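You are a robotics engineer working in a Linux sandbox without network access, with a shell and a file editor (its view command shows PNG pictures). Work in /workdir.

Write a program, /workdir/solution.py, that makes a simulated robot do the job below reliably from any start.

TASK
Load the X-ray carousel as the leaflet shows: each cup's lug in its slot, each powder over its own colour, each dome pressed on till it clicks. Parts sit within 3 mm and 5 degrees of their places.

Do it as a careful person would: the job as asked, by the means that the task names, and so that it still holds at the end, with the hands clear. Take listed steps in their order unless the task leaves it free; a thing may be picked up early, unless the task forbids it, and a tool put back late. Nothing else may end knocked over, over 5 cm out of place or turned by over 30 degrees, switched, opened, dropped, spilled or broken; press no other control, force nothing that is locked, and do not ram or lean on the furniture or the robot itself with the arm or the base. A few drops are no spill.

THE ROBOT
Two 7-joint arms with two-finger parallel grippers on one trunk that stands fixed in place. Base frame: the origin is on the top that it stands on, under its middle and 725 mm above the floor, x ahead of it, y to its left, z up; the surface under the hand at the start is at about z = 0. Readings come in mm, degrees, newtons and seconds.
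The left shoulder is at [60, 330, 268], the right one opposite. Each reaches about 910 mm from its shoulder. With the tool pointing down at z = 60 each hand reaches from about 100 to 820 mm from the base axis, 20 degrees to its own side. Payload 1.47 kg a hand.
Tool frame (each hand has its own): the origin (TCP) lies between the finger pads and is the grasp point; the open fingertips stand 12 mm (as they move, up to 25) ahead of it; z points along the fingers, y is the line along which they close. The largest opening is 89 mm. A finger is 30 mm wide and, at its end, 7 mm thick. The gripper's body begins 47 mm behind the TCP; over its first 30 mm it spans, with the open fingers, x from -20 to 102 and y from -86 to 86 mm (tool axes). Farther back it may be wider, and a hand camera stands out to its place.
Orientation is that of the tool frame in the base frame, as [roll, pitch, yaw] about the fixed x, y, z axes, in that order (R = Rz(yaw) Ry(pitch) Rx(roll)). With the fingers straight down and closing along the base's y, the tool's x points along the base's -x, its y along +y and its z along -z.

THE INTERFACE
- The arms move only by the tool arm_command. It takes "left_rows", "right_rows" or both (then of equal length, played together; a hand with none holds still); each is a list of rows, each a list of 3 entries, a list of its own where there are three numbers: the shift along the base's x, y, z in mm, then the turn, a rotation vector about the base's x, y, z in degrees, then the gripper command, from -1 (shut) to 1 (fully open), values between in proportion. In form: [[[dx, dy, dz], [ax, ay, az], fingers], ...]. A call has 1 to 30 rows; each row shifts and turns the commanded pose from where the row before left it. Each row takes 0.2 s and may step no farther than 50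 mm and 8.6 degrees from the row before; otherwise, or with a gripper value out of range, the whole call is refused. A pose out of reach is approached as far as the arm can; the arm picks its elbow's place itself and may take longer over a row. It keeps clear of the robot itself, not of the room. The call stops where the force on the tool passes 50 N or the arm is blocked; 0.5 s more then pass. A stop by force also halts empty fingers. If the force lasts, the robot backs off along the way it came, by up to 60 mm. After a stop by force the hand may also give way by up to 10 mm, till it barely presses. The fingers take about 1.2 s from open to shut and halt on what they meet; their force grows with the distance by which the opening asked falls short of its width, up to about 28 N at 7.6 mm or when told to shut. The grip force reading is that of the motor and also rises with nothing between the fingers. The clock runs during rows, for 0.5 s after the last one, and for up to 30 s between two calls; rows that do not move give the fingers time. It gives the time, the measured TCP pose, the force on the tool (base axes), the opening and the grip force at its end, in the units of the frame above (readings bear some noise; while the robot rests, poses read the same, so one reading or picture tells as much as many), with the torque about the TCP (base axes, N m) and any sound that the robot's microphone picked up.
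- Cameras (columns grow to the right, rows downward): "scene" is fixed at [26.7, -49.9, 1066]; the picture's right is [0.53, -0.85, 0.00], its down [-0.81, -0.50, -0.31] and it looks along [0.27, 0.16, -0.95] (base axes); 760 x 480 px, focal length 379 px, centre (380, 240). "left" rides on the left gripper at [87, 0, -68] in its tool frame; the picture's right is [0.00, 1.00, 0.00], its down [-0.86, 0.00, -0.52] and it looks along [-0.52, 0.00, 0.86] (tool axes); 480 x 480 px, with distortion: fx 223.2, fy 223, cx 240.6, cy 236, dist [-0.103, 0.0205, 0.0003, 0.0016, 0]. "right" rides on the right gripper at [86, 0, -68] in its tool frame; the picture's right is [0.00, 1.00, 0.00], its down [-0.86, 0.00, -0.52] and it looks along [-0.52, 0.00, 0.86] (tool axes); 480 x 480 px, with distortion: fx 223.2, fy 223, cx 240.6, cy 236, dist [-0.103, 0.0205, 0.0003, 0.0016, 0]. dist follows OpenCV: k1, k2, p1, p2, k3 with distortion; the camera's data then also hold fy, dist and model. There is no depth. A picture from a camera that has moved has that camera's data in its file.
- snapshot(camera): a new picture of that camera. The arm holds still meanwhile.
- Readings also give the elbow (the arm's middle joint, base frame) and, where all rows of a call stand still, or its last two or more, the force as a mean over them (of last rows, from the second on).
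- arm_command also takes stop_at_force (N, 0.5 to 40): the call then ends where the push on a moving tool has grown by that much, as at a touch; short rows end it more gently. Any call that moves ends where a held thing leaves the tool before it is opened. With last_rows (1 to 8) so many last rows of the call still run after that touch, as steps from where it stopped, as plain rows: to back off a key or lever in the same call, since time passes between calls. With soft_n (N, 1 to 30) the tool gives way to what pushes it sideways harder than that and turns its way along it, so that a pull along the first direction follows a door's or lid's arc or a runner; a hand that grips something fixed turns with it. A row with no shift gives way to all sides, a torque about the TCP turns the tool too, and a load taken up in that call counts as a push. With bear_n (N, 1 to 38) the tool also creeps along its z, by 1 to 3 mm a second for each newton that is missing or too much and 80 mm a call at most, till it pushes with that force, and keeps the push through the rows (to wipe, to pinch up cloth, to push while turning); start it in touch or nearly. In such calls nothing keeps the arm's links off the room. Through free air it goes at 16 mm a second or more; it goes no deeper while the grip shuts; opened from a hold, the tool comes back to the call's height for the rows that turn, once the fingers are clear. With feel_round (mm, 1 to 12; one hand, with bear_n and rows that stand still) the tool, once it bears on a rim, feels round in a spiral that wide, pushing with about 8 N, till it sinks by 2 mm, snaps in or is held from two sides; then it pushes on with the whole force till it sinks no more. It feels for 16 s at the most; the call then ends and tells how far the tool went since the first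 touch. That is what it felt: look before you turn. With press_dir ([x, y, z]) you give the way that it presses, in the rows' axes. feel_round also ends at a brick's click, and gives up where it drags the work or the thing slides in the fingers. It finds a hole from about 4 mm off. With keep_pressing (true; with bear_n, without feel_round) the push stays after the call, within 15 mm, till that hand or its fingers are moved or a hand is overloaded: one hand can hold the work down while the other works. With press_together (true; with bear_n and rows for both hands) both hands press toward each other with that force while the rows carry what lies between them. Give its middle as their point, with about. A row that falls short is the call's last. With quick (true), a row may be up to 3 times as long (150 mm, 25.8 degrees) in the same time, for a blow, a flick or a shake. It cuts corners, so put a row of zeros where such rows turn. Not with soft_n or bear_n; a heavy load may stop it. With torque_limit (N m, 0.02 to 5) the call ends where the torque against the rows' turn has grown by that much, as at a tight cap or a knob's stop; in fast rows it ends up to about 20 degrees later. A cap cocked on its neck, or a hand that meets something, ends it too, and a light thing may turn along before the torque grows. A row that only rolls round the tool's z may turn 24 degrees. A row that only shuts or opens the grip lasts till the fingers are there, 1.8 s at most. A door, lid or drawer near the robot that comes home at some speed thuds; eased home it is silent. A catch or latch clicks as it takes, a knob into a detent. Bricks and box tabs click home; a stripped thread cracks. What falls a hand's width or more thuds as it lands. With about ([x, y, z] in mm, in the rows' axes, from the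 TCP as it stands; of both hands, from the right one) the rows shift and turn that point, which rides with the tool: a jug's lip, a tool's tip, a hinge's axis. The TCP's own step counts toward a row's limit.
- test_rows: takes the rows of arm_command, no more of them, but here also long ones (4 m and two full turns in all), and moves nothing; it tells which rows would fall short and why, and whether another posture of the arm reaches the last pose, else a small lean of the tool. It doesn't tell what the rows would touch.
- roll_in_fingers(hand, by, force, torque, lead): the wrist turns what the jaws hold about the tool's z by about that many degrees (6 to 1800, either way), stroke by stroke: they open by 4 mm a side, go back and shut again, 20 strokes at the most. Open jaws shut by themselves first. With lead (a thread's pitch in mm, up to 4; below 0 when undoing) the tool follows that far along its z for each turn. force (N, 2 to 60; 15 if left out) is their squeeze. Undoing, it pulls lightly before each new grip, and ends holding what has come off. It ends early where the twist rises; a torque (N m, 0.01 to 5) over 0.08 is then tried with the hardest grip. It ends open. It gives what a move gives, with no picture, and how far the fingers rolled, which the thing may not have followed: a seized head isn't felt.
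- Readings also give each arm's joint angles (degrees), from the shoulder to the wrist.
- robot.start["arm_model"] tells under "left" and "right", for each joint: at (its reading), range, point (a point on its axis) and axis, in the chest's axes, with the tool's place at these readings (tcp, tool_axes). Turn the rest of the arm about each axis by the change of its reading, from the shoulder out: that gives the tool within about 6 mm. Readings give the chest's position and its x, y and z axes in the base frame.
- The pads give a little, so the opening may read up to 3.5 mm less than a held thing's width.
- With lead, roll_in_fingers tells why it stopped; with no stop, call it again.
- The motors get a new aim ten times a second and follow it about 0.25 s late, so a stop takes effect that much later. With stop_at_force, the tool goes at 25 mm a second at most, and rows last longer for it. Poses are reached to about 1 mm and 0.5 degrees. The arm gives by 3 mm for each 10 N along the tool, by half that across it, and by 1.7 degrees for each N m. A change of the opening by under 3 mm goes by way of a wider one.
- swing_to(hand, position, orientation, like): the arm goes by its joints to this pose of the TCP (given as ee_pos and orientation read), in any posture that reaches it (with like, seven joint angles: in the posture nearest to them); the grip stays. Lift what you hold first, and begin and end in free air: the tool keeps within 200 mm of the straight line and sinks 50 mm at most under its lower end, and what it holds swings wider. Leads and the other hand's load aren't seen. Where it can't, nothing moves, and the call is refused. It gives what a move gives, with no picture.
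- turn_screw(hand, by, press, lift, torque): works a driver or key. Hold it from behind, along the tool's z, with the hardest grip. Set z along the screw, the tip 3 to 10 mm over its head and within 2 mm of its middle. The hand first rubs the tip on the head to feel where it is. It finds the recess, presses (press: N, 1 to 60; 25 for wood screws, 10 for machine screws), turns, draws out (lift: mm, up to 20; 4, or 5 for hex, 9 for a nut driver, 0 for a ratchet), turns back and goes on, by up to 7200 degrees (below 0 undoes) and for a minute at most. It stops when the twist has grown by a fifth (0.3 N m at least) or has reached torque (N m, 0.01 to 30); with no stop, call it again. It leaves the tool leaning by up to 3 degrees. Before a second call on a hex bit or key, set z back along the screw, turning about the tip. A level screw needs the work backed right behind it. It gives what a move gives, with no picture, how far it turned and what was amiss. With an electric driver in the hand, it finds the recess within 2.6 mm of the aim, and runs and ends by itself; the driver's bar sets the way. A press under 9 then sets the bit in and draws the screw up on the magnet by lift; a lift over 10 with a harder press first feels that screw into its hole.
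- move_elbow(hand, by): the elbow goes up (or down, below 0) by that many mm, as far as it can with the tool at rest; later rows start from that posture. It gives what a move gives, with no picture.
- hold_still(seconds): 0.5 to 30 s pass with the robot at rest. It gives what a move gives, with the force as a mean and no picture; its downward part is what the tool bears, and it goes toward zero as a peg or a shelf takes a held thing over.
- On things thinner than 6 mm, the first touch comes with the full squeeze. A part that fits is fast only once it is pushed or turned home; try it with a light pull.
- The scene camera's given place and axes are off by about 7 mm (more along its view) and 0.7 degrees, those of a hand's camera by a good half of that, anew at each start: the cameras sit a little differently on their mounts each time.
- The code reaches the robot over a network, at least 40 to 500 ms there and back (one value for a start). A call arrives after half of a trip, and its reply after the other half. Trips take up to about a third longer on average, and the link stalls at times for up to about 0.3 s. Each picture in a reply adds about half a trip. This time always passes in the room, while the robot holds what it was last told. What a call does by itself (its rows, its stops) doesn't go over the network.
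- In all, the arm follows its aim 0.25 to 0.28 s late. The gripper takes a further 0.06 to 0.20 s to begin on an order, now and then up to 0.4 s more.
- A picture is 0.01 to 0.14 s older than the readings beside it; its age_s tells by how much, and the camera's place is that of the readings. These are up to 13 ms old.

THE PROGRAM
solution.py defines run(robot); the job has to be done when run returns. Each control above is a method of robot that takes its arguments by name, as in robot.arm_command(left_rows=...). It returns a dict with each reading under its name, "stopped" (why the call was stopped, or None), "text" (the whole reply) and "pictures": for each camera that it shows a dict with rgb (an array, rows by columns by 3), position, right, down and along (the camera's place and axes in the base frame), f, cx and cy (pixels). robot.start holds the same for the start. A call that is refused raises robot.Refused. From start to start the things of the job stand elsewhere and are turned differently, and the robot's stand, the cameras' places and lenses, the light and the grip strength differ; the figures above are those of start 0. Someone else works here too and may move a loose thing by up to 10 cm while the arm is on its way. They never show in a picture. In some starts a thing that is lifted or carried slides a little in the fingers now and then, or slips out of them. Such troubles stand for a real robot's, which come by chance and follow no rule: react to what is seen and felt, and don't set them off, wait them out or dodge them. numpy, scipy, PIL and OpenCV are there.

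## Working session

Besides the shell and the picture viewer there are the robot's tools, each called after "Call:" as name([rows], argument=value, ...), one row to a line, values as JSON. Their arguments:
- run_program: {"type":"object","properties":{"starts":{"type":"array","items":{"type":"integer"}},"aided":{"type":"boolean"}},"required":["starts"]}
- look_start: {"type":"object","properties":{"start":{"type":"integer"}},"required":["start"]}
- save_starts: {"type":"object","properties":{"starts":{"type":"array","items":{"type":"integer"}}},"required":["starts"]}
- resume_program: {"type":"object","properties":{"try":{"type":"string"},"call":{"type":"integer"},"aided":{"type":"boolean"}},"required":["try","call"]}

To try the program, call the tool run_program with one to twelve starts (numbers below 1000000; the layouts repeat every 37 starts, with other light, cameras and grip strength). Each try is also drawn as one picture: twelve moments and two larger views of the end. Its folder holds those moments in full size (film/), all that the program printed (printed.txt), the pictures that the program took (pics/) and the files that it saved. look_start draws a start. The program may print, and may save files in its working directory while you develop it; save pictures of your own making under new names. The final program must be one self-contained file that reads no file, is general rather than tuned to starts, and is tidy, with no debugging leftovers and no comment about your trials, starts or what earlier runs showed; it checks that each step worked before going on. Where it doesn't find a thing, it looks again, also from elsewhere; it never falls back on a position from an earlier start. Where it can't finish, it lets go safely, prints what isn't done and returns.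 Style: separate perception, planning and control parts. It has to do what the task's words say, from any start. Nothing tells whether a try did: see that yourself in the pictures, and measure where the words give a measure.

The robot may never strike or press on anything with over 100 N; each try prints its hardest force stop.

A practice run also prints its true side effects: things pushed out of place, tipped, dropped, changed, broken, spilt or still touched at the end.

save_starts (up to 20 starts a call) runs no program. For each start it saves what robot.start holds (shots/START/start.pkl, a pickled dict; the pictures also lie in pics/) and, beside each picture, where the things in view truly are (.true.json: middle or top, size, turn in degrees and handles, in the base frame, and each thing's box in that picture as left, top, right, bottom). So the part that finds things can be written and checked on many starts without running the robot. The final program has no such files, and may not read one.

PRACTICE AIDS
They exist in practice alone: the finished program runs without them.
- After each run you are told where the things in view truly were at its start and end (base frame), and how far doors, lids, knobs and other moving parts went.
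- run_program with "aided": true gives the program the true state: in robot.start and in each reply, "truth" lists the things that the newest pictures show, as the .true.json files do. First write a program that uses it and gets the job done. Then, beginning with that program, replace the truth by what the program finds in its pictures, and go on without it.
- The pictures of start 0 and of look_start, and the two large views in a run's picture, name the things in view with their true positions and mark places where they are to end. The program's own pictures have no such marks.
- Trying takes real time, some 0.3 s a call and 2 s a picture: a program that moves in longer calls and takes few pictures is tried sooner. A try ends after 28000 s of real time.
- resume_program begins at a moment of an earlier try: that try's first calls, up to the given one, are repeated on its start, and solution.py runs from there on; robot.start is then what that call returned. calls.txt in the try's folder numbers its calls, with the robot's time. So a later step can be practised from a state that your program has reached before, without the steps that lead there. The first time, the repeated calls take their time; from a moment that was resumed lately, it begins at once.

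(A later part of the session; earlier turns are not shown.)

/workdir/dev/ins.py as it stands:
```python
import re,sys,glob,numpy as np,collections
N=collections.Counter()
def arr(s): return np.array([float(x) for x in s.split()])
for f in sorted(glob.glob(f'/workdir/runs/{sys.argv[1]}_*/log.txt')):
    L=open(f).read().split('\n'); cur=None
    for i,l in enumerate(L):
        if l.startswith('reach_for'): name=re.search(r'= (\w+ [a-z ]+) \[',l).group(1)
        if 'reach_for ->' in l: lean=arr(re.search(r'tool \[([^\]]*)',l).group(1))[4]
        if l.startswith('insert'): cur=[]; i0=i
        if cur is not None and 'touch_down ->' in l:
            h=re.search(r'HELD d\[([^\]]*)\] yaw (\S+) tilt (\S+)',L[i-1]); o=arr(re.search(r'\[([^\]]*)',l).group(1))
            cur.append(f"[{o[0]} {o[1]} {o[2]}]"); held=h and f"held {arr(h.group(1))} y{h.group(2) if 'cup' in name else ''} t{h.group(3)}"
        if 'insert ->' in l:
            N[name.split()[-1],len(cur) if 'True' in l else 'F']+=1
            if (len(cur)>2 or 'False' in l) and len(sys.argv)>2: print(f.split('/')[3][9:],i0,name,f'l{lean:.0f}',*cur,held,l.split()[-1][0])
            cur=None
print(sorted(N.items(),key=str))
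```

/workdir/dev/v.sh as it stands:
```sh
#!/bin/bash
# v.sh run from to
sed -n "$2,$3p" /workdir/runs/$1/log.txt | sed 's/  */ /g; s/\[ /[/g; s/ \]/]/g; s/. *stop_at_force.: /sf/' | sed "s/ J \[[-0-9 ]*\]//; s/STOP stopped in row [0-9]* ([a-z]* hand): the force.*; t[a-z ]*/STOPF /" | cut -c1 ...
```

Call:
run_program(starts=[152,155,159,160,162,171,177,179,182,183], aided=true)

```text
start 152: the program ran to its end; ended at 925 s after 510 calls; force stops 0; side effects: none; picture: runs/020_start152/film.png
truly, at the start (base frame, mm): sample carousel middle [468.0, -240.0, 19.0], turned -144.0 degrees; sample cup middle [299.0, -160.0, 11.0], turned 6.0 degrees; blue powder sample middle [637.0, -409.0, 7.0], turned 45.0 degrees; sample cup middle [231.0, -203.0, 11.0], turned -54.0 degrees; red powder sample middle [584.0, -431.0, 7.0], turned 46.0 degrees; sample cup middle [116.0, 221.0, 11.0], turned 49.0 degrees; green powder sample middle [360.0, -533.0, 7.0], turned 69.0 degrees; sample cup middle [-47.0, -126.0, 11.0], turned 72.0 degrees; yellow powder sample middle [569.0, -339.0, 7.0], turned -121.0 degrees; sample dome middle [252.0, 20.0, 12.0], turned -17.0 degrees; sample dome middle [235.0, -98.0, 12.0], turned -75.0 degrees; sample dome middle [612.0, -535.0, 12.0], turned 6.0 degrees; sample dome middle [365.0, -428.0, 12.0], turned 179.0 degrees; leaflet middle [594.0, 0.0, 133.0], turned -44.0 degrees
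truly, at the end (base frame, mm): sample carousel middle [468.0, -240.0, 19.0], turned -144.0 degrees; sample cup middle [476.0, -185.0, 23.0], turned 82.0 degrees; blue powder sample middle [520.0, -248.0, 36.0], turned 44.0 degrees; sample cup middle [524.0, -249.0, 23.0], turned -9.0 degrees; red powder sample middle [459.0, -293.0, 36.0], turned 47.0 degrees; sample cup middle [458.0, -297.0, 23.0], turned -100.0 degrees; green powder sample middle [415.0, -232.0, 36.0], turned 70.0 degrees; sample cup middle [412.0, -231.0, 23.0], turned 172.0 degrees; yellow powder sample middle [476.0, -189.0, 36.0], turned -130.0 degrees; sample dome middle [459.0, -293.0, 40.0], turned -16.0 degrees; sample dome middle [476.0, -189.0, 40.0], turned -64.0 degrees; sample dome middle [520.0, -249.0, 40.0], turned -5.0 degrees; sample dome middle [416.0, -232.0, 40.0], turned 180.0 degrees; box of nitrile gloves middle [297.0, 410.0, 33.0], turned -41.0 degrees
Setback: a cup is not where it was seen.
Setback: stopped in row 22 (right hand): the held thing left the tool.
Setback: the right hand did not get hold of the cup.
Setback: a cup is not where it was seen.
Setback: the right hand did not get hold of the cup.
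Setback: a cup is not where it was seen.
Setback: the right hand did not get hold of the dome.
The carousel is loaded.

start 155: the program ran to its end; ended at 402 s after 245 calls; force stops 0; side effects: none; picture: runs/020_start155/film.png
truly, at the start (base frame, mm): sample carousel middle [368.0, -162.0, 19.0], turned -143.0 degrees; sample cup middle [486.0, -306.0, 11.0], turned -135.0 degrees; blue powder sample middle [633.0, -213.0, 7.0], turned 151.0 degrees; sample cup middle [218.0, -250.0, 11.0], turned -14.0 degrees; red powder sample middle [619.0, -395.0, 7.0], turned -79.0 degrees; sample cup middle [251.0, -34.0, 11.0], turned 15.0 degrees; green powder sample middle [223.0, -341.0, 7.0], turned -63.0 degrees; sample cup middle [129.0, -91.0, 11.0], turned 8.0 degrees; yellow powder sample middle [489.0, -572.0, 7.0], turned 127.0 degrees; sample dome middle [37.0, 102.0, 12.0], turned 94.0 degrees; sample dome middle [170.0, -6.0, 12.0], turned 108.0 degrees; sample dome middle [438.0, -385.0, 12.0], turned 84.0 degrees; sample dome middle [676.0, -462.0, 12.0], turned 60.0 degrees; leaflet middle [508.0, 85.0, 133.0], turned -47.0 degrees
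truly, at the end (base frame, mm): sample carousel middle [368.0, -162.0, 19.0], turned -143.0 degrees; sample cup middle [361.0, -218.0, 23.0], turned -98.0 degrees; blue powder sample middle [420.0, -169.0, 36.0], turned 146.0 degrees; red powder sample middle [361.0, -214.0, 36.0], turned -86.0 degrees; sample cup middle [376.0, -106.0, 23.0], turned 82.0 degrees; green powder sample middle [316.0, -155.0, 36.0], turned -60.0 degrees; sample cup middle [424.0, -170.0, 23.0], turned -10.0 degrees; yellow powder sample middle [375.0, -110.0, 36.0], turned 129.0 degrees; sample dome middle [376.0, -110.0, 40.0], turned 87.0 degrees; sample dome middle [316.0, -155.0, 40.0], turned 111.0 degrees; sample dome middle [420.0, -169.0, 40.0], turned 63.0 degrees; box of nitrile gloves middle [297.0, 410.0, 33.0], turned -41.0 degrees; leaflet middle [508.0, 85.0, 133.0], turned -47.0 degrees
The carousel is loaded.

start 159: the program ran to its end; ended at 447 s after 269 calls; force stops 0; side effects: none; picture: runs/020_start159/film.png
truly, at the start (base frame, mm): sample carousel middle [232.0, 122.0, 19.0], turned 4.0 degrees; sample cup middle [69.0, 213.0, 11.0], turned -175.0 degrees; blue powder sample middle [372.0, 157.0, 7.0], turned 70.0 degrees; sample cup middle [339.0, 360.0, 11.0], turned 84.0 degrees; red powder sample middle [371.0, 75.0, 7.0], turned 147.0 degrees; sample cup middle [244.0, 328.0, 11.0], turned -132.0 degrees; green powder sample middle [203.0, -162.0, 7.0], turned 81.0 degrees; sample cup middle [101.0, 545.0, 11.0], turned -147.0 degrees; yellow powder sample middle [194.0, -79.0, 7.0], turned 129.0 degrees; sample dome middle [430.0, 478.0, 12.0], turned -173.0 degrees; sample dome middle [351.0, 627.0, 12.0], turned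 104.0 degrees; sample dome middle [147.0, -239.0, 12.0], turned -127.0 degrees; sample dome middle [323.0, -296.0, 12.0], turned -130.0 degrees; leaflet middle [573.0, 53.0, 133.0], turned -99.0 degrees; box of nitrile gloves middle [650.0, 630.0, 33.0], turned -86.0 degrees
truly, at the end (base frame, mm): sample carousel middle [232.0, 122.0, 19.0], turned 4.0 degrees; sample cup middle [275.0, 85.0, 23.0], turned -40.0 degrees; blue powder sample middle [193.0, 157.0, 36.0], turned 68.0 degrees; sample cup middle [269.0, 166.0, 23.0], turned 48.0 degrees; red powder sample middle [266.0, 163.0, 36.0], turned 145.0 degrees; sample cup middle [194.0, 79.0, 23.0], turned -130.0 degrees; green powder sample middle [272.0, 87.0, 36.0], turned 91.0 degrees; sample cup middle [190.0, 160.0, 23.0], turned 140.0 degrees; yellow powder sample middle [197.0, 82.0, 36.0], turned 128.0 degrees; sample dome middle [266.0, 163.0, 40.0], turned -154.0 degrees; sample dome middle [193.0, 157.0, 40.0], turned 105.0 degrees; sample dome middle [197.0, 82.0, 40.0], turned -128.0 degrees; sample dome middle [272.0, 88.0, 40.0], turned -130.0 degrees
The carousel is loaded.

start 160: the program ran to its end; ended at 418 s after 255 calls; force stops 0; side effects: none; picture: runs/020_start160/film.png
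truly, at the start (base frame, mm): sample carousel middle [389.0, -179.0, 19.0], turned -53.0 degrees; sample cup middle [325.0, 67.0, 11.0], turned 107.0 degrees; blue powder sample middle [594.0, -431.0, 7.0], turned 11.0 degrees; sample cup middle [215.0, -67.0, 11.0], turned -159.0 degrees; red powder sample middle [571.0, -286.0, 7.0], turned 105.0 degrees; sample cup middle [260.0, -360.0, 11.0], turned -103.0 degrees; green powder sample middle [242.0, -441.0, 7.0], turned -161.0 degrees; sample cup middle [53.0, 178.0, 11.0], turned 57.0 degrees; yellow powder sample middle [416.0, -428.0, 7.0], turned 63.0 degrees; sample dome middle [173.0, -179.0, 12.0], turned -130.0 degrees; sample dome middle [108.0, -48.0, 12.0], turned -19.0 degrees; sample dome middle [460.0, -329.0, 12.0], turned -148.0 degrees; sample dome middle [625.0, -600.0, 12.0], turned -178.0 degrees; leaflet middle [631.0, -21.0, 133.0], turned -43.0 degrees
truly, at the end (base frame, mm): sample carousel middle [389.0, -179.0, 19.0], turned -53.0 degrees; sample cup middle [397.0, -122.0, 23.0], turned 82.0 degrees; blue powder sample middle [397.0, -126.0, 36.0], turned 13.0 degrees; sample cup middle [333.0, -171.0, 23.0], turned 173.0 degrees; red powder sample middle [442.0, -186.0, 36.0], turned 108.0 degrees; sample cup middle [382.0, -235.0, 23.0], turned -98.0 degrees; green powder sample middle [383.0, -231.0, 36.0], turned -159.0 degrees; sample cup middle [446.0, -186.0, 23.0], turned -8.0 degrees; yellow powder sample middle [337.0, -172.0, 36.0], turned 65.0 degrees; sample dome middle [397.0, -126.0, 40.0], turned -138.0 degrees; sample dome middle [337.0, -172.0, 40.0], turned -6.0 degrees; sample dome middle [442.0, -185.0, 40.0], turned -146.0 degrees; sample dome middle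 [382.0, -231.0, 40.0], turned -166.0 degrees; box of nitrile gloves middle [297.0, 410.0, 33.0], turned -41.0 degrees
Setback: stopped in row 8 (left hand): the force on the tool changed by as much as was asked.
The carousel is loaded.

start 162: the program ran to its end; ended at 562 s after 271 calls; force stops 0; side effects: none; picture: runs/020_start162/film.png
truly, at the start (base frame, mm): sample carousel middle [239.0, 121.0, 19.0], turned -129.0 degrees; sample cup middle [439.0, 342.0, 11.0], turned 143.0 degrees; blue powder sample middle [410.0, 111.0, 7.0], turned -143.0 degrees; sample cup middle [348.0, 350.0, 11.0], turned -36.0 degrees; red powder sample middle [153.0, -50.0, 7.0], turned 24.0 degrees; sample cup middle [240.0, 298.0, 11.0], turned 117.0 degrees; green powder sample middle [317.0, -69.0, 7.0], turned 1.0 degrees; sample cup middle [403.0, 502.0, 11.0], turned 170.0 degrees; yellow powder sample middle [467.0, -183.0, 7.0], turned -176.0 degrees; sample dome middle [192.0, 530.0, 12.0], turned 47.0 degrees; sample dome middle [306.0, 502.0, 12.0], turned 64.0 degrees; sample dome middle [294.0, -322.0, 12.0], turned 167.0 degrees; sample dome middle [83.0, -214.0, 12.0], turned 151.0 degrees; leaflet middle [605.0, 185.0, 133.0], turned -89.0 degrees; box of nitrile gloves middle [700.0, 580.0, 33.0], turned -86.0 degrees
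truly, at the end (base frame, mm): sample carousel middle [239.0, 121.0, 19.0], turned -129.0 degrees; sample cup middle [234.0, 178.0, 23.0], turned 95.0 degrees; blue powder sample middle [292.0, 126.0, 36.0], turned -138.0 degrees; sample cup middle [296.0, 126.0, 23.0], turned 6.0 degrees; red powder sample middle [245.0, 68.0, 36.0], turned 20.0 degrees; sample cup middle [183.0, 115.0, 23.0], turned -175.0 degrees; green powder sample middle [186.0, 116.0, 36.0], turned 7.0 degrees; sample cup middle [245.0, 64.0, 23.0], turned -84.0 degrees; yellow powder sample middle [234.0, 174.0, 36.0], turned -170.0 degrees; sample dome middle [187.0, 116.0, 40.0], turned 44.0 degrees; sample dome middle [234.0, 174.0, 40.0], turned 59.0 degrees; sample dome middle [245.0, 68.0, 40.0], turned -164.0 degrees
Setback: stopped in row 5 (left hand): the held thing left the tool.
The carousel is loaded.

start 171: the program ran to its end; ended at 498 s after 302 calls; force stops 0; side effects: none; picture: runs/020_start171/film.png
truly, at the start (base frame, mm): sample carousel middle [225.0, -147.0, 19.0], turned -99.0 degrees; sample cup middle [117.0, 31.0, 11.0], turned 168.0 degrees; blue powder sample middle [238.0, -10.0, 7.0], turned 144.0 degrees; sample cup middle [396.0, -116.0, 11.0], turned -33.0 degrees; sample cup middle [171.0, 135.0, 11.0], turned -153.0 degrees; green powder sample middle [317.0, -404.0, 7.0], turned 76.0 degrees; sample cup middle [211.0, 276.0, 11.0], turned 37.0 degrees; yellow powder sample middle [362.0, 32.0, 7.0], turned -168.0 degrees; sample dome middle [321.0, 230.0, 12.0], turned 52.0 degrees; sample dome middle [477.0, -493.0, 12.0], turned -137.0 degrees; sample dome middle [330.0, -308.0, 12.0], turned -171.0 degrees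; leaflet middle [627.0, -65.0, 133.0], turned -99.0 degrees
truly, at the end (base frame, mm): sample carousel middle [226.0, -147.0, 19.0], turned -99.0 degrees; sample cup middle [180.0, -180.0, 23.0], turned -144.0 degrees; blue powder sample middle [268.0, -116.0, 36.0], turned 142.0 degrees; sample cup middle [271.0, -114.0, 23.0], turned 37.0 degrees; red powder sample middle [256.0, -190.0, 36.0], turned -106.0 degrees; sample cup middle [192.0, -102.0, 23.0], turned 126.0 degrees; green powder sample middle [184.0, -178.0, 36.0], turned 61.0 degrees; sample cup middle [259.0, -193.0, 23.0], turned -54.0 degrees; yellow powder sample middle [195.0, -105.0, 36.0], turned -171.0 degrees; sample dome middle [183.0, -178.0, 40.0], turned -156.0 degrees; sample dome middle [195.0, -105.0, 40.0], turned 39.0 degrees; sample dome middle [268.0, -116.0, 40.0], turned -120.0 degrees; sample dome middle [256.0, -190.0, 40.0], turned -176.0 degrees
Setback: the dome no longer sits well in the fingers.
The carousel is loaded.

start 177: the program ran to its end; ended at 412 s after 269 calls; force stops 0; side effects: none; picture: runs/020_start177/film.png
truly, at the start (base frame, mm): sample carousel middle [300.0, 170.0, 19.0], turned -2.0 degrees; sample cup middle [342.0, 439.0, 11.0], turned 82.0 degrees; blue powder sample middle [373.0, -139.0, 7.0], turned 34.0 degrees; sample cup middle [395.0, 515.0, 11.0], turned 146.0 degrees; red powder sample middle [307.0, -3.0, 7.0], turned 51.0 degrees; sample cup middle [225.0, 334.0, 11.0], turned -166.0 degrees; green powder sample middle [308.0, -236.0, 7.0], turned 40.0 degrees; sample cup middle [385.0, 348.0, 11.0], turned 115.0 degrees; yellow powder sample middle [127.0, 249.0, 7.0], turned 104.0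 degrees; sample dome middle [233.0, 433.0, 12.0], turned -99.0 degrees; sample dome middle [226.0, 506.0, 12.0], turned 79.0 degrees; sample dome middle [243.0, -123.0, 12.0], turned -126.0 degrees; sample dome middle [439.0, -176.0, 12.0], turned 174.0 degrees; leaflet middle [564.0, 133.0, 133.0], turned -95.0 degrees
truly, at the end (base frame, mm): sample carousel middle [300.0, 170.0, 19.0], turned -2.0 degrees; sample cup middle [341.0, 209.0, 23.0], turned 44.0 degrees; blue powder sample middle [263.0, 209.0, 36.0], turned 40.0 degrees; sample cup middle [339.0, 129.0, 23.0], turned -47.0 degrees; red powder sample middle [338.0, 206.0, 36.0], turned 64.0 degrees; sample cup middle [258.0, 132.0, 23.0], turned -137.0 degrees; green powder sample middle [336.0, 132.0, 36.0], turned 53.0 degrees; sample cup middle [261.0, 212.0, 23.0], turned 133.0 degrees; yellow powder sample middle [261.0, 134.0, 36.0], turned 116.0 degrees; sample dome middle [261.0, 134.0, 40.0], turned -96.0 degrees; sample dome middle [264.0, 209.0, 40.0], turned 82.0 degrees; sample dome middle [336.0, 132.0, 40.0], turned -114.0 degrees; sample dome middle [339.0, 206.0, 40.0], turned -162.0 degrees
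Setback: the left hand did not get hold of the blue powder.
The carousel is loaded.

start 179: the program ran to its end; ended at 423 s after 267 calls; force stops 0; side effects: none; picture: runs/020_start179/film.png
truly, at the start (base frame, mm): sample carousel middle [360.0, -104.0, 19.0], turned 5.0 degrees; sample cup middle [105.0, -17.0, 11.0], turned 7.0 degrees; blue powder sample middle [373.0, -267.0, 7.0], turned 19.0 degrees; sample cup middle [196.0, -97.0, 11.0], turned 153.0 degrees; red powder sample middle [247.0, -404.0, 7.0], turned -129.0 degrees; sample cup middle [421.0, 158.0, 11.0], turned -171.0 degrees; green powder sample middle [199.0, -180.0, 7.0], turned 101.0 degrees; sample cup middle [341.0, 203.0, 11.0], turned -143.0 degrees; yellow powder sample middle [373.0, -350.0, 7.0], turned 16.0 degrees; sample dome middle [156.0, 146.0, 12.0], turned -58.0 degrees; sample dome middle [251.0, 264.0, 12.0], turned -40.0 degrees; sample dome middle [466.0, -475.0, 12.0], turned 80.0 degrees; sample dome middle [146.0, -240.0, 12.0], turned 166.0 degrees; leaflet middle [604.0, -183.0, 133.0], turned -83.0 degrees
truly, at the end (base frame, mm): sample carousel middle [360.0, -104.0, 19.0], turned 5.0 degrees; sample cup middle [396.0, -60.0, 23.0], turned 50.0 degrees; blue powder sample middle [319.0, -70.0, 36.0], turned 9.0 degrees; sample cup middle [403.0, -140.0, 23.0], turned -41.0 degrees; red powder sample middle [394.0, -63.0, 36.0], turned -119.0 degrees; sample cup middle [317.0, -67.0, 23.0], turned 141.0 degrees; green powder sample middle [400.0, -138.0, 36.0], turned 100.0 degrees; sample cup middle [324.0, -148.0, 23.0], turned -130.0 degrees; yellow powder sample middle [326.0, -145.0, 36.0], turned 27.0 degrees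; sample dome middle [320.0, -70.0, 40.0], turned -58.0 degrees; sample dome middle [394.0, -63.0, 40.0], turned -69.0 degrees; sample dome middle [400.0, -138.0, 40.0], turned 90.0 degrees; sample dome middle [326.0, -145.0, 40.0], turned 167.0 degrees; box of nitrile gloves middle [700.0, 380.0, 33.0], turned -86.0 degrees
Setback: the right hand did not get hold of the dome.
The carousel is loaded.

start 182: the program ran to its end; ended at 518 s after 288 calls; force stops 0; side effects: none; picture: runs/020_start182/film.png
truly, at the start (base frame, mm): sample carousel middle [241.0, 122.0, 19.0], turned 4.0 degrees; sample cup middle [431.0, 229.0, 11.0], turned 165.0 degrees; blue powder sample middle [340.0, -146.0, 7.0], turned -148.0 degrees; sample cup middle [197.0, 407.0, 11.0], turned 93.0 degrees; red powder sample middle [104.0, -48.0, 7.0], turned 4.0 degrees; sample cup middle [283.0, 428.0, 11.0], turned -141.0 degrees; green powder sample middle [178.0, -192.0, 7.0], turned -98.0 degrees; sample cup middle [260.0, 280.0, 11.0], turned 32.0 degrees; yellow powder sample middle [377.0, 167.0, 7.0], turned 77.0 degrees; sample dome middle [360.0, 331.0, 12.0], turned 138.0 degrees; sample dome middle [97.0, 449.0, 12.0], turned 36.0 degrees; sample dome middle [407.0, -16.0, 12.0], turned 10.0 degrees; sample dome middle [541.0, -259.0, 12.0], turned -43.0 degrees; leaflet middle [601.0, 151.0, 133.0], turned -96.0 degrees
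truly, at the end (base frame, mm): sample carousel middle [241.0, 122.0, 19.0], turned 4.0 degrees; sample cup middle [205.0, 80.0, 23.0], turned -132.0 degrees; blue powder sample middle [201.0, 158.0, 36.0], turned -159.0 degrees; sample cup middle [198.0, 160.0, 23.0], turned 138.0 degrees; red powder sample middle [277.0, 162.0, 36.0], turned 4.0 degrees; sample cup middle [284.0, 86.0, 23.0], turned -41.0 degrees; green powder sample middle [281.0, 88.0, 36.0], turned -99.0 degrees; sample cup middle [279.0, 165.0, 23.0], turned 49.0 degrees; yellow powder sample middle [208.0, 83.0, 36.0], turned 67.0 degrees; sample dome middle [277.0, 162.0, 40.0], turned 148.0 degrees; sample dome middle [201.0, 157.0, 40.0], turned 5.0 degrees; sample dome middle [281.0, 88.0, 40.0], turned 9.0 degrees; sample dome middle [207.0, 83.0, 40.0], turned -23.0 degrees
Setback: a cup is not where it was seen.
Setback: a cup is not where it was seen.
The carousel is loaded.

start 183: the program ran to its end; ended at 453 s after 279 calls; force stops 0; side effects: none; picture: runs/020_start183/film.png
truly, at the start (base frame, mm): sample carousel middle [205.0, 101.0, 19.0], turned 17.0 degrees; sample cup middle [412.0, 7.0, 11.0], turned -168.0 degrees; blue powder sample middle [331.0, -226.0, 7.0], turned -173.0 degrees; sample cup middle [428.0, 108.0, 11.0], turned -132.0 degrees; red powder sample middle [318.0, -115.0, 7.0], turned 36.0 degrees; sample cup middle [547.0, 347.0, 11.0], turned -163.0 degrees; green powder sample middle [558.0, -333.0, 7.0], turned -147.0 degrees; sample cup middle [323.0, 335.0, 11.0], turned 165.0 degrees; yellow powder sample middle [473.0, -376.0, 7.0], turned -157.0 degrees; sample dome middle [188.0, 294.0, 12.0], turned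 137.0 degrees; sample dome middle [440.0, 416.0, 12.0], turned 93.0 degrees; sample dome middle [232.0, -147.0, 12.0], turned -10.0 degrees; sample dome middle [400.0, -230.0, 12.0], turned -155.0 degrees; leaflet middle [596.0, -71.0, 133.0], turned -90.0 degrees
truly, at the end (base frame, mm): sample carousel middle [205.0, 101.0, 19.0], turned 17.0 degrees; sample cup middle [155.0, 128.0, 23.0], turned 152.0 degrees; blue powder sample middle [159.0, 126.0, 36.0], turned 179.0 degrees; sample cup middle [178.0, 50.0, 23.0], turned -119.0 degrees; red powder sample middle [230.0, 148.0, 36.0], turned 29.0 degrees; sample cup middle [232.0, 151.0, 23.0], turned 63.0 degrees; green powder sample middle [253.0, 76.0, 36.0], turned -85.0 degrees; sample cup middle [256.0, 74.0, 23.0], turned -29.0 degrees; yellow powder sample middle [180.0, 54.0, 36.0], turned -123.0 degrees; sample dome middle [158.0, 126.0, 40.0], turned 129.0 degrees; sample dome middle [230.0, 148.0, 40.0], turned 77.0 degrees; sample dome middle [253.0, 76.0, 40.0], turned 4.0 degrees; sample dome middle [180.0, 54.0, 40.0], turned -143.0 degrees
Setback: a cup is not where it was seen.
The carousel is loaded.
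```

```bash
cd /workdir; python3 dev/ins.py 020; f(){ n=$(grep -n "$2" runs/$1/log.txt | sed -n "${4:-1}p" | cut -d: -f1); dev/v.sh $1 $((n-$3)) $n 175; echo; }; f 020_start160 "SETBACK" 4; f 020_start152 "did not get" 4 1; f 020_start152 "did not get" 4 2; f 020_start152 "did not get" 4 3; dev/v.sh 019_start165 176 182 150; grep -h LYING runs/020_*/log.txt; grep -c "snap\b.*\|HEARD" /dev/null; for s in 155 162; do grep -o "HEARD.\{30\}" runs/020_start$s/log.txt | sort | uniq -c; done
```

```text
[(('cup', 'F'), 2), (('cup', 1), 31), (('cup', 2), 4), (('cup', 3), 3), (('cup', 5), 2), (('dome', 1), 34), (('dome', 2), 5), (('dome', 4), 1), (('powder', 1), 36), (('powder', 2), 2), (('powder', 3), 2)]
 #16 t36.2 arm_c l n4 [218.9 -65.6 111.5] [-179.9 0.1 -138.7] F [0.1 0.6 -0.3] gap 58.0 
 reach_for -> yellow cost 17 [219. -65.8 0.] yaw -158.7 tilt 0.0 tool [426.6 -68.1 31.3 -70.6 -0.] | TRUE sample cup err [0.2 -0.3 0.] yaw -159.0 tilt 0
 #17 t37.9 arm_c l n5 [218.6 -65.5 61.4] [-179.9 0.1 -138.7] F [0.8 -0.4 0.3] gap 58.0 
 #18 t40.2 arm_c l n9 {sf6} [219.6 -66.9 37.4] [-179.9 0.2 -138.7] F [-0.8 -0.2 0.4] gap 58.0 STOPF 
SETBACK in pick stopped in row 8 (left hand): the force on the tool changed by as much as was asked

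 reach_for -> RELAY cost 127 [457.4 -296.1 29.] yaw -0.5 tilt 17.5 tool [396.2 3.3 61.2 115.4 -0.9] | TRUE sample cup err [-2.3 -3.1 17.] yaw -100.0 tilt 0
 #243 t458.0 arm_c r n4 [451.5 -310. 90.6] [167.9 -0.8 119.] F [0.2 0.1 0.4] gap 58.0 
 #244 t460.4 arm_c r n8 {sf6} [454.9 -307.4 60.7] [167.9 -0.8 119.] F [-0.5 -0.1 -0.1] gap 57.8 
 #245 t462.4 arm_c r n2 [455.2 -307.2 61.] [168.3 -1. 119.1] F [0.3 -0.2 0.3] gap 0.0 
SETBACK in pick the right hand did not get hold of the cup

 reach_for -> RELAY cost 127 [458.1 -297.1 29.] yaw -0.5 tilt 13.6 tool [396.7 3.5 61.7 95.8 -0.2] | TRUE sample cup err [-1.6 -5.1 17.] yaw -100.0 tilt 0
 #291 t548.9 arm_c r n4 [452.8 -306.4 91.6] [174. 0.1 99.6] F [-0.1 -0.1 -0.2] gap 58.0 
 #292 t551.5 arm_c r n9 {sf6} [456. -305.4 61.5] [174. 0.1 99.6] F [-0.8 -0.4 -0.8] gap 58.0 
 #293 t553.6 arm_c r n2 [456.1 -305.5 61.6] [173.9 -0.2 99.3] F [-0.6 -0.2 0.4] gap 0.0 
SETBACK in pick the right hand did not get hold of the cup

 reach_for -> blue cost 18 [611.4 -535.2 0.] yaw 0.0 tilt 0.0 tool [588.3 -20.4 25.7 50.4 -0.] | TRUE sample dome err [-0.6 -0.2 0.] yaw 6.0 tilt 0
 #484 t881.0 arm_c r n5 [611.8 -535.2 54.3] [179.9 0. 29.9] F [0.5 -0.1 0.1] gap 58.4 
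 #485 t883.4 arm_c r n8 {sf6} [610.8 -535.6 25.] [179.9 0. 29.9] F [1.3 -0.6 0.6] gap 58.4 
 #486 t885.4 arm_c r n2 [610.8 -535.6 25.1] [179.9 0. 29.9] F [-0.2 -0.4 0.2] gap 0.0 
SETBACK in pick the right hand did not get hold of the dome

examine left
calibrate left
 calibrate -> [84.3 1.3 -64.6] [196.3 65.9 0.] yaw -165.9 tilt 0.0
 #137 t223.9 arm_c l n17 [571.8 420.4 169.9] [-180. 0.1 -124.9] F [-0.8 0.2 -0.5] gap 88.7 
 #138 t225.1 move_ l n0 [571.4 421. 170.] [-180. 0.1 -124.9] F [-0.3 0.1 0.1] gap 88.7 
 #139 snap 29 left
SETBACK in travel the left hand has no free way
LYING 3 cup [ 457.5 -292.6   10.5] yaw 0.1 tilt 4.2 score 0.14 | TRUE sample cup err [-62.6 -44.2  -1.5] yaw -9.0 tilt 0
LYING 3 cup [ 458.8 -293.2   11. ] yaw 0.2 tilt 7.1 score 0.14 | TRUE sample cup err [-61.2 -44.8  -1. ] yaw -9.0 tilt 0
LYING 3 cup [ 455.4 -302.1   32. ] yaw 0.0 tilt 2.2 score 0.17 | TRUE sample cup err [-4.3 -9.  20. ] yaw -100.0 tilt 0
LYING 3 cup [ 466.1 -183.5   31.6] yaw 0.1 tilt 10.8 score 0.21 | TRUE sample cup err [-10.3   4.5  19.6] yaw 81.0 tilt 0
LYING 3 cup [ 457.4 -296.1   29. ] yaw -0.5 tilt 17.5 score 0.25 | TRUE sample cup err [-2.3 -3.1 17. ] yaw -100.0 tilt 0
LYING 3 cup [ 455.6 -277.8   31.2] yaw 3.4 tilt 23.4 score 0.19 | TRUE sample cup err [-4.1 14.3 19.2] yaw -100.0 tilt 0
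LYING 3 cup [ 458.1 -297.1   29. ] yaw -0.5 tilt 13.6 score 0.24 | TRUE sample cup err [-1.6 -5.1 17. ] yaw -100.0 tilt 0
LYING 3 cup [ 507.5 -239.6   29.4] yaw 1.3 tilt 18.9 score 0.17 | TRUE sample cup err [-12.6   8.8  17.4] yaw -9.0 tilt 0
LYING 3 cup [311.2 494.1  18.5] yaw 6.0 tilt 36.1 score 0.15 | TRUE sample dome err [ 5.2 -7.9 18.5] yaw 64.0 tilt 0
0
      1 HEARD snap HELD d[-0.1 -0.4  0.8] y
      1 HEARD snap HELD d[-0.3  0.2 -0.1] y
      1 HEARD snap HELD d[-0.6 -0.5 -0.1] y
      1 HEARD snap HELD d[-0.7 -0.2  0.6] y
      1 HEARD snap HELD d[ 0.2 -0.5 -0.6] y
      1 HEARD snap HELD d[ 0.8 -0.2  0.2] y
      1 HEARD snap HELD d[-0.1 -0.3  0.6] y
      1 HEARD snap HELD d[-0.9  0.2 -0.3] y
```

```bash
cd /workdir && ls && wc -l src/*.py && cat dev/mk.sh && cat src/8_job.py
```

```text
__pycache__
dev
m.png
m2.png
m3.png
pics
runs
shots
solution.py
src
src_v1
src_v2
src_v3
start0
  220 src/1_geometry.py
  373 src/2_view.py
  258 src/3_find.py
  204 src/4_watch.py
  218 src/5_plan.py
  178 src/6_choose.py
  118 src/7_control.py
  407 src/8_job.py
 1976 total
#!/bin/bash
cd /workdir; cat src/[1-8]_*.py > solution.py; [ "$1" = final ] || cat dev/hooks.py $1 >> solution.py; python3 -m py_compile solution.py; wc -l solution.py
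python3 dev/lint.py
# ======================================================================================
# The job
# ======================================================================================

MAX_ROUNDS = 30         # of picking up, for each kind of part
MAX_SEARCHES = 20       # looks in a row that bring no part to light
SEATED = 1.5            # a part that stops within this height of its seat is home


class Job:
    """Loads the carousel part by part, checking each step and taking stock after a setback."""

    def __init__(self, robot):
        self.robot, self.world, self.arms = robot, World(), Arms(robot)
        self.cameras = Cameras(robot, self.arms, self.world)
        self.rng = np.random.default_rng(0)
        self.hand = None                    # the hand at work; the other is parked
        self.parked = set()
        self.held, self.grip = None, None   # the part in that hand, and its pose in the tool's frame
        self.lost = None                    # a part that has to be looked for where it last was

    # ---- Getting about ----

    def travel(self, goals, then=lambda goal: goal):
        """Take the hand to the first goal that has a free way and from which the arm can go on to then(goal)."""
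        hand, arms = self.hand, self.arms
        load = (self.held.shape, self.grip) if self.held else ()
        space = Space(self.world, arms, hand, hand_spheres(arms[hand].gap, *load))
        for index in spread_out(len(goals), self.rng):
            path = plan_path(space, arms[hand], goals[index], self.rng, laden=bool(load))
            if path is not None and arms.can_follow(hand, [*path, then(goals[index])]):
                self.parked.discard(hand)
                arms.follow(hand, path)
                arms.raise_elbow(hand)
                return index
        raise Setback(f"the {hand} hand has no free way")

    def lift(self):
        """Draw the hand back along its axis until it, and what it holds, is over all that stands around."""
        hand, tool = self.hand, self.arms.aims[self.hand]
        wanted = carry_height(self.held.shape) - origin(tool @ self.grip)[2] if self.held else 105 - origin(tool)[2]
        if wanted > 2:
            self.arms.go_straight(hand, from_polar(hand, to_polar(hand, backed_off(tool, wanted / -tool[2, 2]))), 20)

    def park(self):
        if self.hand not in self.parked:
            self.travel(plan_parking(self.world, self.arms, self.hand))
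            if self.arms.twisted(self.hand) and not self.held:
                self.arms.untwist(self.hand)
            self.parked.add(self.hand)

    def take_turn(self, hand):
        """Give the bench to this hand."""
        self.hand = OTHER[hand]
        self.park()
        self.hand = hand
        if self.arms.twisted(hand):
            self.park()

    # ---- Looking ----

    def look(self, camera=None):
        self.cameras.note(self.cameras.view(camera or self.hand))

    def survey(self):
        """Find the leaflet, which tells how the bench lies, and then all that shows from the start."""
        pictures = self.robot.start["pictures"]
        for _ in range(3):
            views = [self.cameras.view(camera, pictures.get(camera)) for camera in (*HANDS, "scene")]
            self.world.leaflet, pictures = find_leaflet(views), {}
            if self.world.leaflet is not None:
                for view in views:
                    hide_leaflet(view, self.world.leaflet)
                    self.cameras.note(view)
                return
        raise Setback("the leaflet is not to be seen")

    def search(self):
        """Look once more, from where most of the doubtful bench shows."""
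        views = {hand: self.cameras.blank_view(hand) for hand in HANDS}
        options = plan_search(self.world, self.arms, views, self.hand, self.rng)
        if options:
            self.take_turn(options[0][0])
            self.travel([tool for hand, tool in options if hand == self.hand])
            self.look()
        self.look("scene")

    def inspect(self, place):
        """Three views from different sides of the point that place() gives."""
        hand, arms = self.hand, self.arms
        arms.set_opening(hand, FULL_GAP)
        first_side = np.copysign(1, to_polar(hand, arms[hand].tool)[3])
        views = []
        for side, height in zip(first_side * np.array([1, 0, -1]), (130, 90, 110)):
            self.travel(plan_inspection(self.world, arms, hand, self.cameras.blank_view(hand), place(), side, height))
            views.append(self.cameras.view(hand))
            self.cameras.note(views[-1])
        return views

    def calibrate(self):
        """Find how the hand's camera sits, from three views of the carousel."""
        if self.hand not in self.cameras.calibrated:
            if not self.cameras.calibrate(self.hand, self.inspect(lambda: origin(self.world.carousel))):
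                self.look("scene")
                raise Setback("the views of the carousel do not agree")

    def examine(self, part):
        """Look closely at a part that seems out of reach, and at the leaflet, which may be what is in the way."""
        part.examined = True
        self.take_turn(min(HANDS, key=lambda hand: abs(length(origin(part.pose) - SHOULDER[hand]) - 480)))
        self.calibrate()
        self.cameras.note_leaflet(self.inspect(lambda: origin(part.pose)))

    def seek_lost(self, needed=0.4):
        """Look closely for a lost part that may lie on the carousel or on another part."""
        part, world = self.lost, self.world
        centre = origin(world.carousel)
        if length((origin(part.pose) - centre)[:2]) > 220:
            centre = origin(part.pose) * [1, 1, 0]
        self.calibrate()
        part.pose, score = find_lying(self.inspect(lambda: centre), world, part, centre, 115)
        if score > needed:
            part.lug_seen, part.score, part.error = False, 0.5, 2.0
            world.parts.append(part)
        self.lost = None

    # ---- Picking up ----

    def wanted(self, shape):
        return [part for part in self.world.parts if part.shape is shape and self.world.stations_for(shape, part.colour)]

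    def hover(self, part, anew):
        """Go to stand over the part, ready for the best grasp that the hand can reach; gives that grasp.

        Anew, grasps come first that show the part from another side.
        """
        grasps = plan_grasps(self.world, self.arms, [self.hand], part.shape, [part])
        yaw = yaw_of(self.arms[self.hand].tool)
        grasps.sort(key=lambda grasp: anew and abs(wrap(yaw_of(grasp.tool) - yaw)) < 50)
        return grasps[self.travel([backed_off(grasp.tool, HOVER) for grasp in grasps],
                                  lambda goal: backed_off(goal, -HOVER))]

    def reach_for(self, hand, part):
        """Bring the hand over the part and look closely; gives the grasp to take."""
        self.take_turn(hand)
        self.calibrate()
        self.arms.openings[hand] = opening_for(part.shape)
        measured, misses = not part.standing, 0
        for count in range(6):
            if part not in self.world.parts:
                raise Setback(f"a {part} is not where it was seen")
            grasp = self.hover(part, anew=count > 0 and not measured)
            if measured:
                return grasp
            before = part.pose
            self.look()
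            lug_wanted = part.shape is CUP and grasp.station and not part.lug_seen and count < 3
            measured = part.pose is not before and part.error < 2 and not lug_wanted
            misses += part.pose is before
            if misses == 3 and part in self.world.parts:
                self.world.parts.remove(part)
        raise Setback(f"a {part} cannot be measured")

    def pick(self, grasp):
        """Grip the part, and measure how it sits in the fingers."""
        hand, part, arms = self.hand, grasp.part, self.arms
        arms.go_straight(hand, backed_off(grasp.tool, 30), 25)
        arms.go_straight(hand, grasp.tool, 5, stop_at_force=6)
        arms.set_opening(hand, 0)
        if not (arms.holds(hand, part.shape) if part.standing else 10 < arms[hand].gap < 2 * part.shape.radius + 4):
            raise Setback(f"the {hand} hand did not get hold of the {part}")
        tool = arms[hand].tool
        grip = np.linalg.inv(tool) @ part.pose
        grip[1, 3] = 0
        if part.standing:
            arms.clicked = False
            view = self.cameras.view(hand)
            pose = measure_held(view, part, tool @ grip, unit(tool[:3, 0] * [1, 1, 0]), (-12, 12))
            if pose is None:
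                raise Setback(f"what the {hand} hand holds does not look like a {part}")
            grip = np.linalg.inv(tool) @ pose
            part.lug_seen = part.shape is CUP and lug_score(view, pose) > LUG_SCORE
        self.world.parts.remove(part)
        self.held, self.grip = part, grip

    # ---- Carrying and setting down ----

    def carry(self, plan):
        """Carry the part over the best of the planned places; gives that one."""
        self.lift()
        tools = plan()
        if not tools:
            raise Setback(f"there is no room to put the {self.held} down")
        height = carry_height(self.held.shape) - origin(tools[0] @ self.grip)[2]
        return tools[self.travel([raised(tool, height) for tool in tools], lambda goal: raised(goal, -height))]

    def check_grip(self, view):
        """Take note if the held part has slid, and mask it in the view; tells whether it still sits well."""
        tool, part = self.arms[self.hand].tool, self.held
        pose = measure_held(view, part, tool @ self.grip, UP, (-9, 9))
        if pose is None:
            hide_part(view, part.shape, tool @ self.grip, 8)
            return False
        rise = (origin(pose) - origin(tool @ self.grip))[2]
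        self.grip = np.linalg.inv(tool) @ (pose if abs(rise) > SEATED else raised(pose, -rise))
        hide_part(view, part.shape, tool @ self.grip, 2)
        return rise < SEATED and self.arms.holds(self.hand, part.shape)

    def let_go(self):
        self.arms.set_opening(self.hand, opening_for(self.held.shape) - 4)
        self.held = None
        self.lift()

    def rest(self):
        """Stand the held part on open bench."""
        def plan():
            return plan_resting(self.world, self.arms, self.hand, part.shape, self.grip)

        part = self.held
        self.carry(plan)
        view = self.cameras.view(self.hand)
        self.check_grip(view)
        self.cameras.note(view)
        self.arms.touch_down(self.hand, raised(self.carry(plan), -2), slow=12)
        pose = self.arms[self.hand].tool @ self.grip
        part.pose, part.error = upright(origin(pose) * [1, 1, 0], yaw_of(pose)), 5.0
        part.relays += 1
        self.world.parts.append(part)
        self.let_go()

    def sight_carousel(self):
        """Measure the held part and the carousel in one picture; tells whether enough of the carousel shows."""
        view = self.cameras.view(self.hand)
        if not self.check_grip(view):
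            raise Setback(f"the {self.held} no longer sits well in the fingers")
        return self.cameras.note_carousel(view)

    def seat(self, station):
        """Put the held part in its place at a station, and press it on if it is a dome."""
        def plan():
            return plan_seating(world, self.arms, self.hand, station, part.shape, self.grip)

        part, world = self.held, self.world
        for attempt in range(3):
            self.carry(plan)
            expected = world.seat(station, part.shape)
            if not self.sight_carousel():
                self.cameras.note_carousel(self.cameras.view("scene"))
                self.travel(plan_overview(world, self.arms, self.hand, self.cameras.mounts[self.hand]))
                if not self.sight_carousel():
                    raise Setback("the carousel is not where it was")
                self.carry(plan)
            elif length(origin(world.seat(station, part.shape)) - origin(expected)) > 8:
                continue
            if self.insert(station, attempt):
                self.leave(station)
                return
        self.cameras.calibrated.discard(self.hand)
        self.lost = Part(part.shape, world.seat(station, part.shape), part.colour)
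        raise Setback(f"the {part} does not go into its place")

    def insert(self, station, attempt):
        """Lower the part into its place, a little to one side or the other if it meets the rim."""
        hand, shape, arms = self.hand, self.held.shape, self.arms
        seat = self.world.seat(station, shape)
        if shape is not CUP:
            seat = upright(origin(seat), yaw_of(arms[hand].tool @ self.grip))
        goal, entry = seat @ np.linalg.inv(self.grip), shape.depth + 3
        for count, aim in enumerate(plan_feeling(seat, goal, 1 + attempt / 2)):
            if count:
                arms.go_straight(hand, raised(aim, entry), 10)
            height = arms.touch_down(hand, aim, slow=entry)
            if height < SEATED or height > entry or arms.clicked or not arms.holds(hand, shape):
                break
        else:
            if attempt == 2:
                arms.bear_down(hand, 8, 3, feel_round=3)
        if not arms.holds(hand, shape):
            raise Setback(f"the {self.held} slipped")
        height = arms.height_over(hand, goal)
        if shape is DOME:
            return arms.clicked or (height < 3.6 and arms.press_home(hand))
        return abs(height) < SEATED

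    def leave(self, station):
        """Let go of a part that is home, and see that it stays so."""
        part, world = self.held, self.world
        self.let_go()
        view = self.cameras.view(self.hand)
        world.loaded[station] += 1
        self.cameras.note(view)
        part.pose = world.seat(station, part.shape)
        if not (self.arms.clicked or shows_part(view, part)):
            world.loaded[station] -= 1
            self.lost = part
            raise Setback(f"the {part} did not stay in its place")

    # ---- The whole ----

    def recover(self):
        """After a setback: set down what is held, or look for it if it fell, and get the hand clear."""
        hand, arms, world = self.hand, self.arms, self.world
        if self.held and arms.holds_something(hand) and not arms.clicked:
            self.rest()
        elif self.held:
            self.held.pose = arms[hand].tool @ self.grip
            self.held, self.lost = None, self.held
            world.suspect(origin(self.lost.pose))
        for part in [part for part in world.parts if not part.standing]:
            world.parts.remove(part)
            self.lost = part
        if arms.openings[hand] == 0:
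            arms.set_opening(hand, max(arms[hand].gap + 10, opening_for(POWDER)))
        self.lift()
        arms.set_opening(hand, FULL_GAP)
        known = list(world.parts)
        self.look()
        if any(part not in known and str(part) == str(self.lost) and part.score > 0.6 for part in world.parts):
            self.lost = None
        if self.lost:
            self.seek_lost()

    def choose(self, shape):
        """The best grasp of a part of this kind, after as many looks as it takes; None if there is none.

        A part that has often failed to be picked up is only taken when another look has shown nothing better.
        """
        world = self.world
        for count in range(MAX_SEARCHES):
            hands = sorted(HANDS, key=lambda hand: hand != self.hand)
            wanted = self.wanted(shape) if world.carousel is not None else []
            grasps = wanted and plan_grasps(world, self.arms, hands, shape, wanted)
            if grasps and (count or grasps[0].part.failures.total() < 2):
                return grasps[0]
            unexamined = [part for part in wanted if not part.examined]
            if count % 2 and unexamined:
                self.examine(max(unexamined, key=lambda part: part.score))
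            elif count % 6 == 4 and world.carousel is not None:
                self.lost = Part(shape, world.carousel, world.stations_for(shape)[0] if shape is POWDER else "")
                self.seek_lost(needed=0.22)
            else:
                self.search()
        return None

    def load(self, hand, part):
        """Take a part to its place, or nearer to it."""
        part.failures[hand] += 1
        grasp = self.reach_for(hand, part)
        self.pick(grasp)
        part.failures.clear()
        if station := self.world.station_capped_by(part):
            self.arms.press_home(self.hand)
            self.leave(station)
        elif grasp.station and (part.lug_seen or part.shape is not CUP):
            self.seat(grasp.station)
        else:
            self.rest()

    def load_all(self, shape):
        troubled = False
        for _ in range(MAX_ROUNDS):
            try:
                if troubled:
                    self.recover()
                    troubled = False
                grasp = self.world.stations_for(shape) and self.choose(shape)
                if not grasp:
                    return
                self.load(grasp.hand, grasp.part)
            except (Setback, self.robot.Refused) as setback:
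                print(f"Setback: {setback}.")
                troubled = True

    def stand_down(self):
        """Set down what is still held, right where it is if need be, and get the hand clear."""
        if self.held and self.arms.holds_something(self.hand):
            with suppress(Setback, self.robot.Refused):
                self.rest()
        with suppress(Setback, self.robot.Refused):
            if self.held:
                tool = self.arms.aims[self.hand]
                self.arms.touch_down(self.hand, raised(tool, -origin(tool @ self.grip)[2]), slow=12)
                self.let_go()
            if self.hand:
                self.park()


def spread_out(count, rng):
    """Some of the indices below count: the first ones, and then ever fewer, by chance."""
    return np.flatnonzero(rng.random(count) * np.arange(1, count + 1) < 4)[:18]


def run(robot):
    job = Job(robot)
    try:
        job.survey()
        for shape in STACK:
            job.load_all(shape)
            if job.world.stations_for(shape):
                raise Setback(f"not every {shape.name} could be put in its place")
    except Setback as setback:
        print(f"Stopping: {setback}.")
    finally:
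        job.stand_down()
    undone = [f"the {shape.name} at {station}"
              for station, count in job.world.loaded.items() for shape in STACK[count:]]
    print(f"Not done: {', '.join(undone)}." if undone else "The carousel is loaded.")
```

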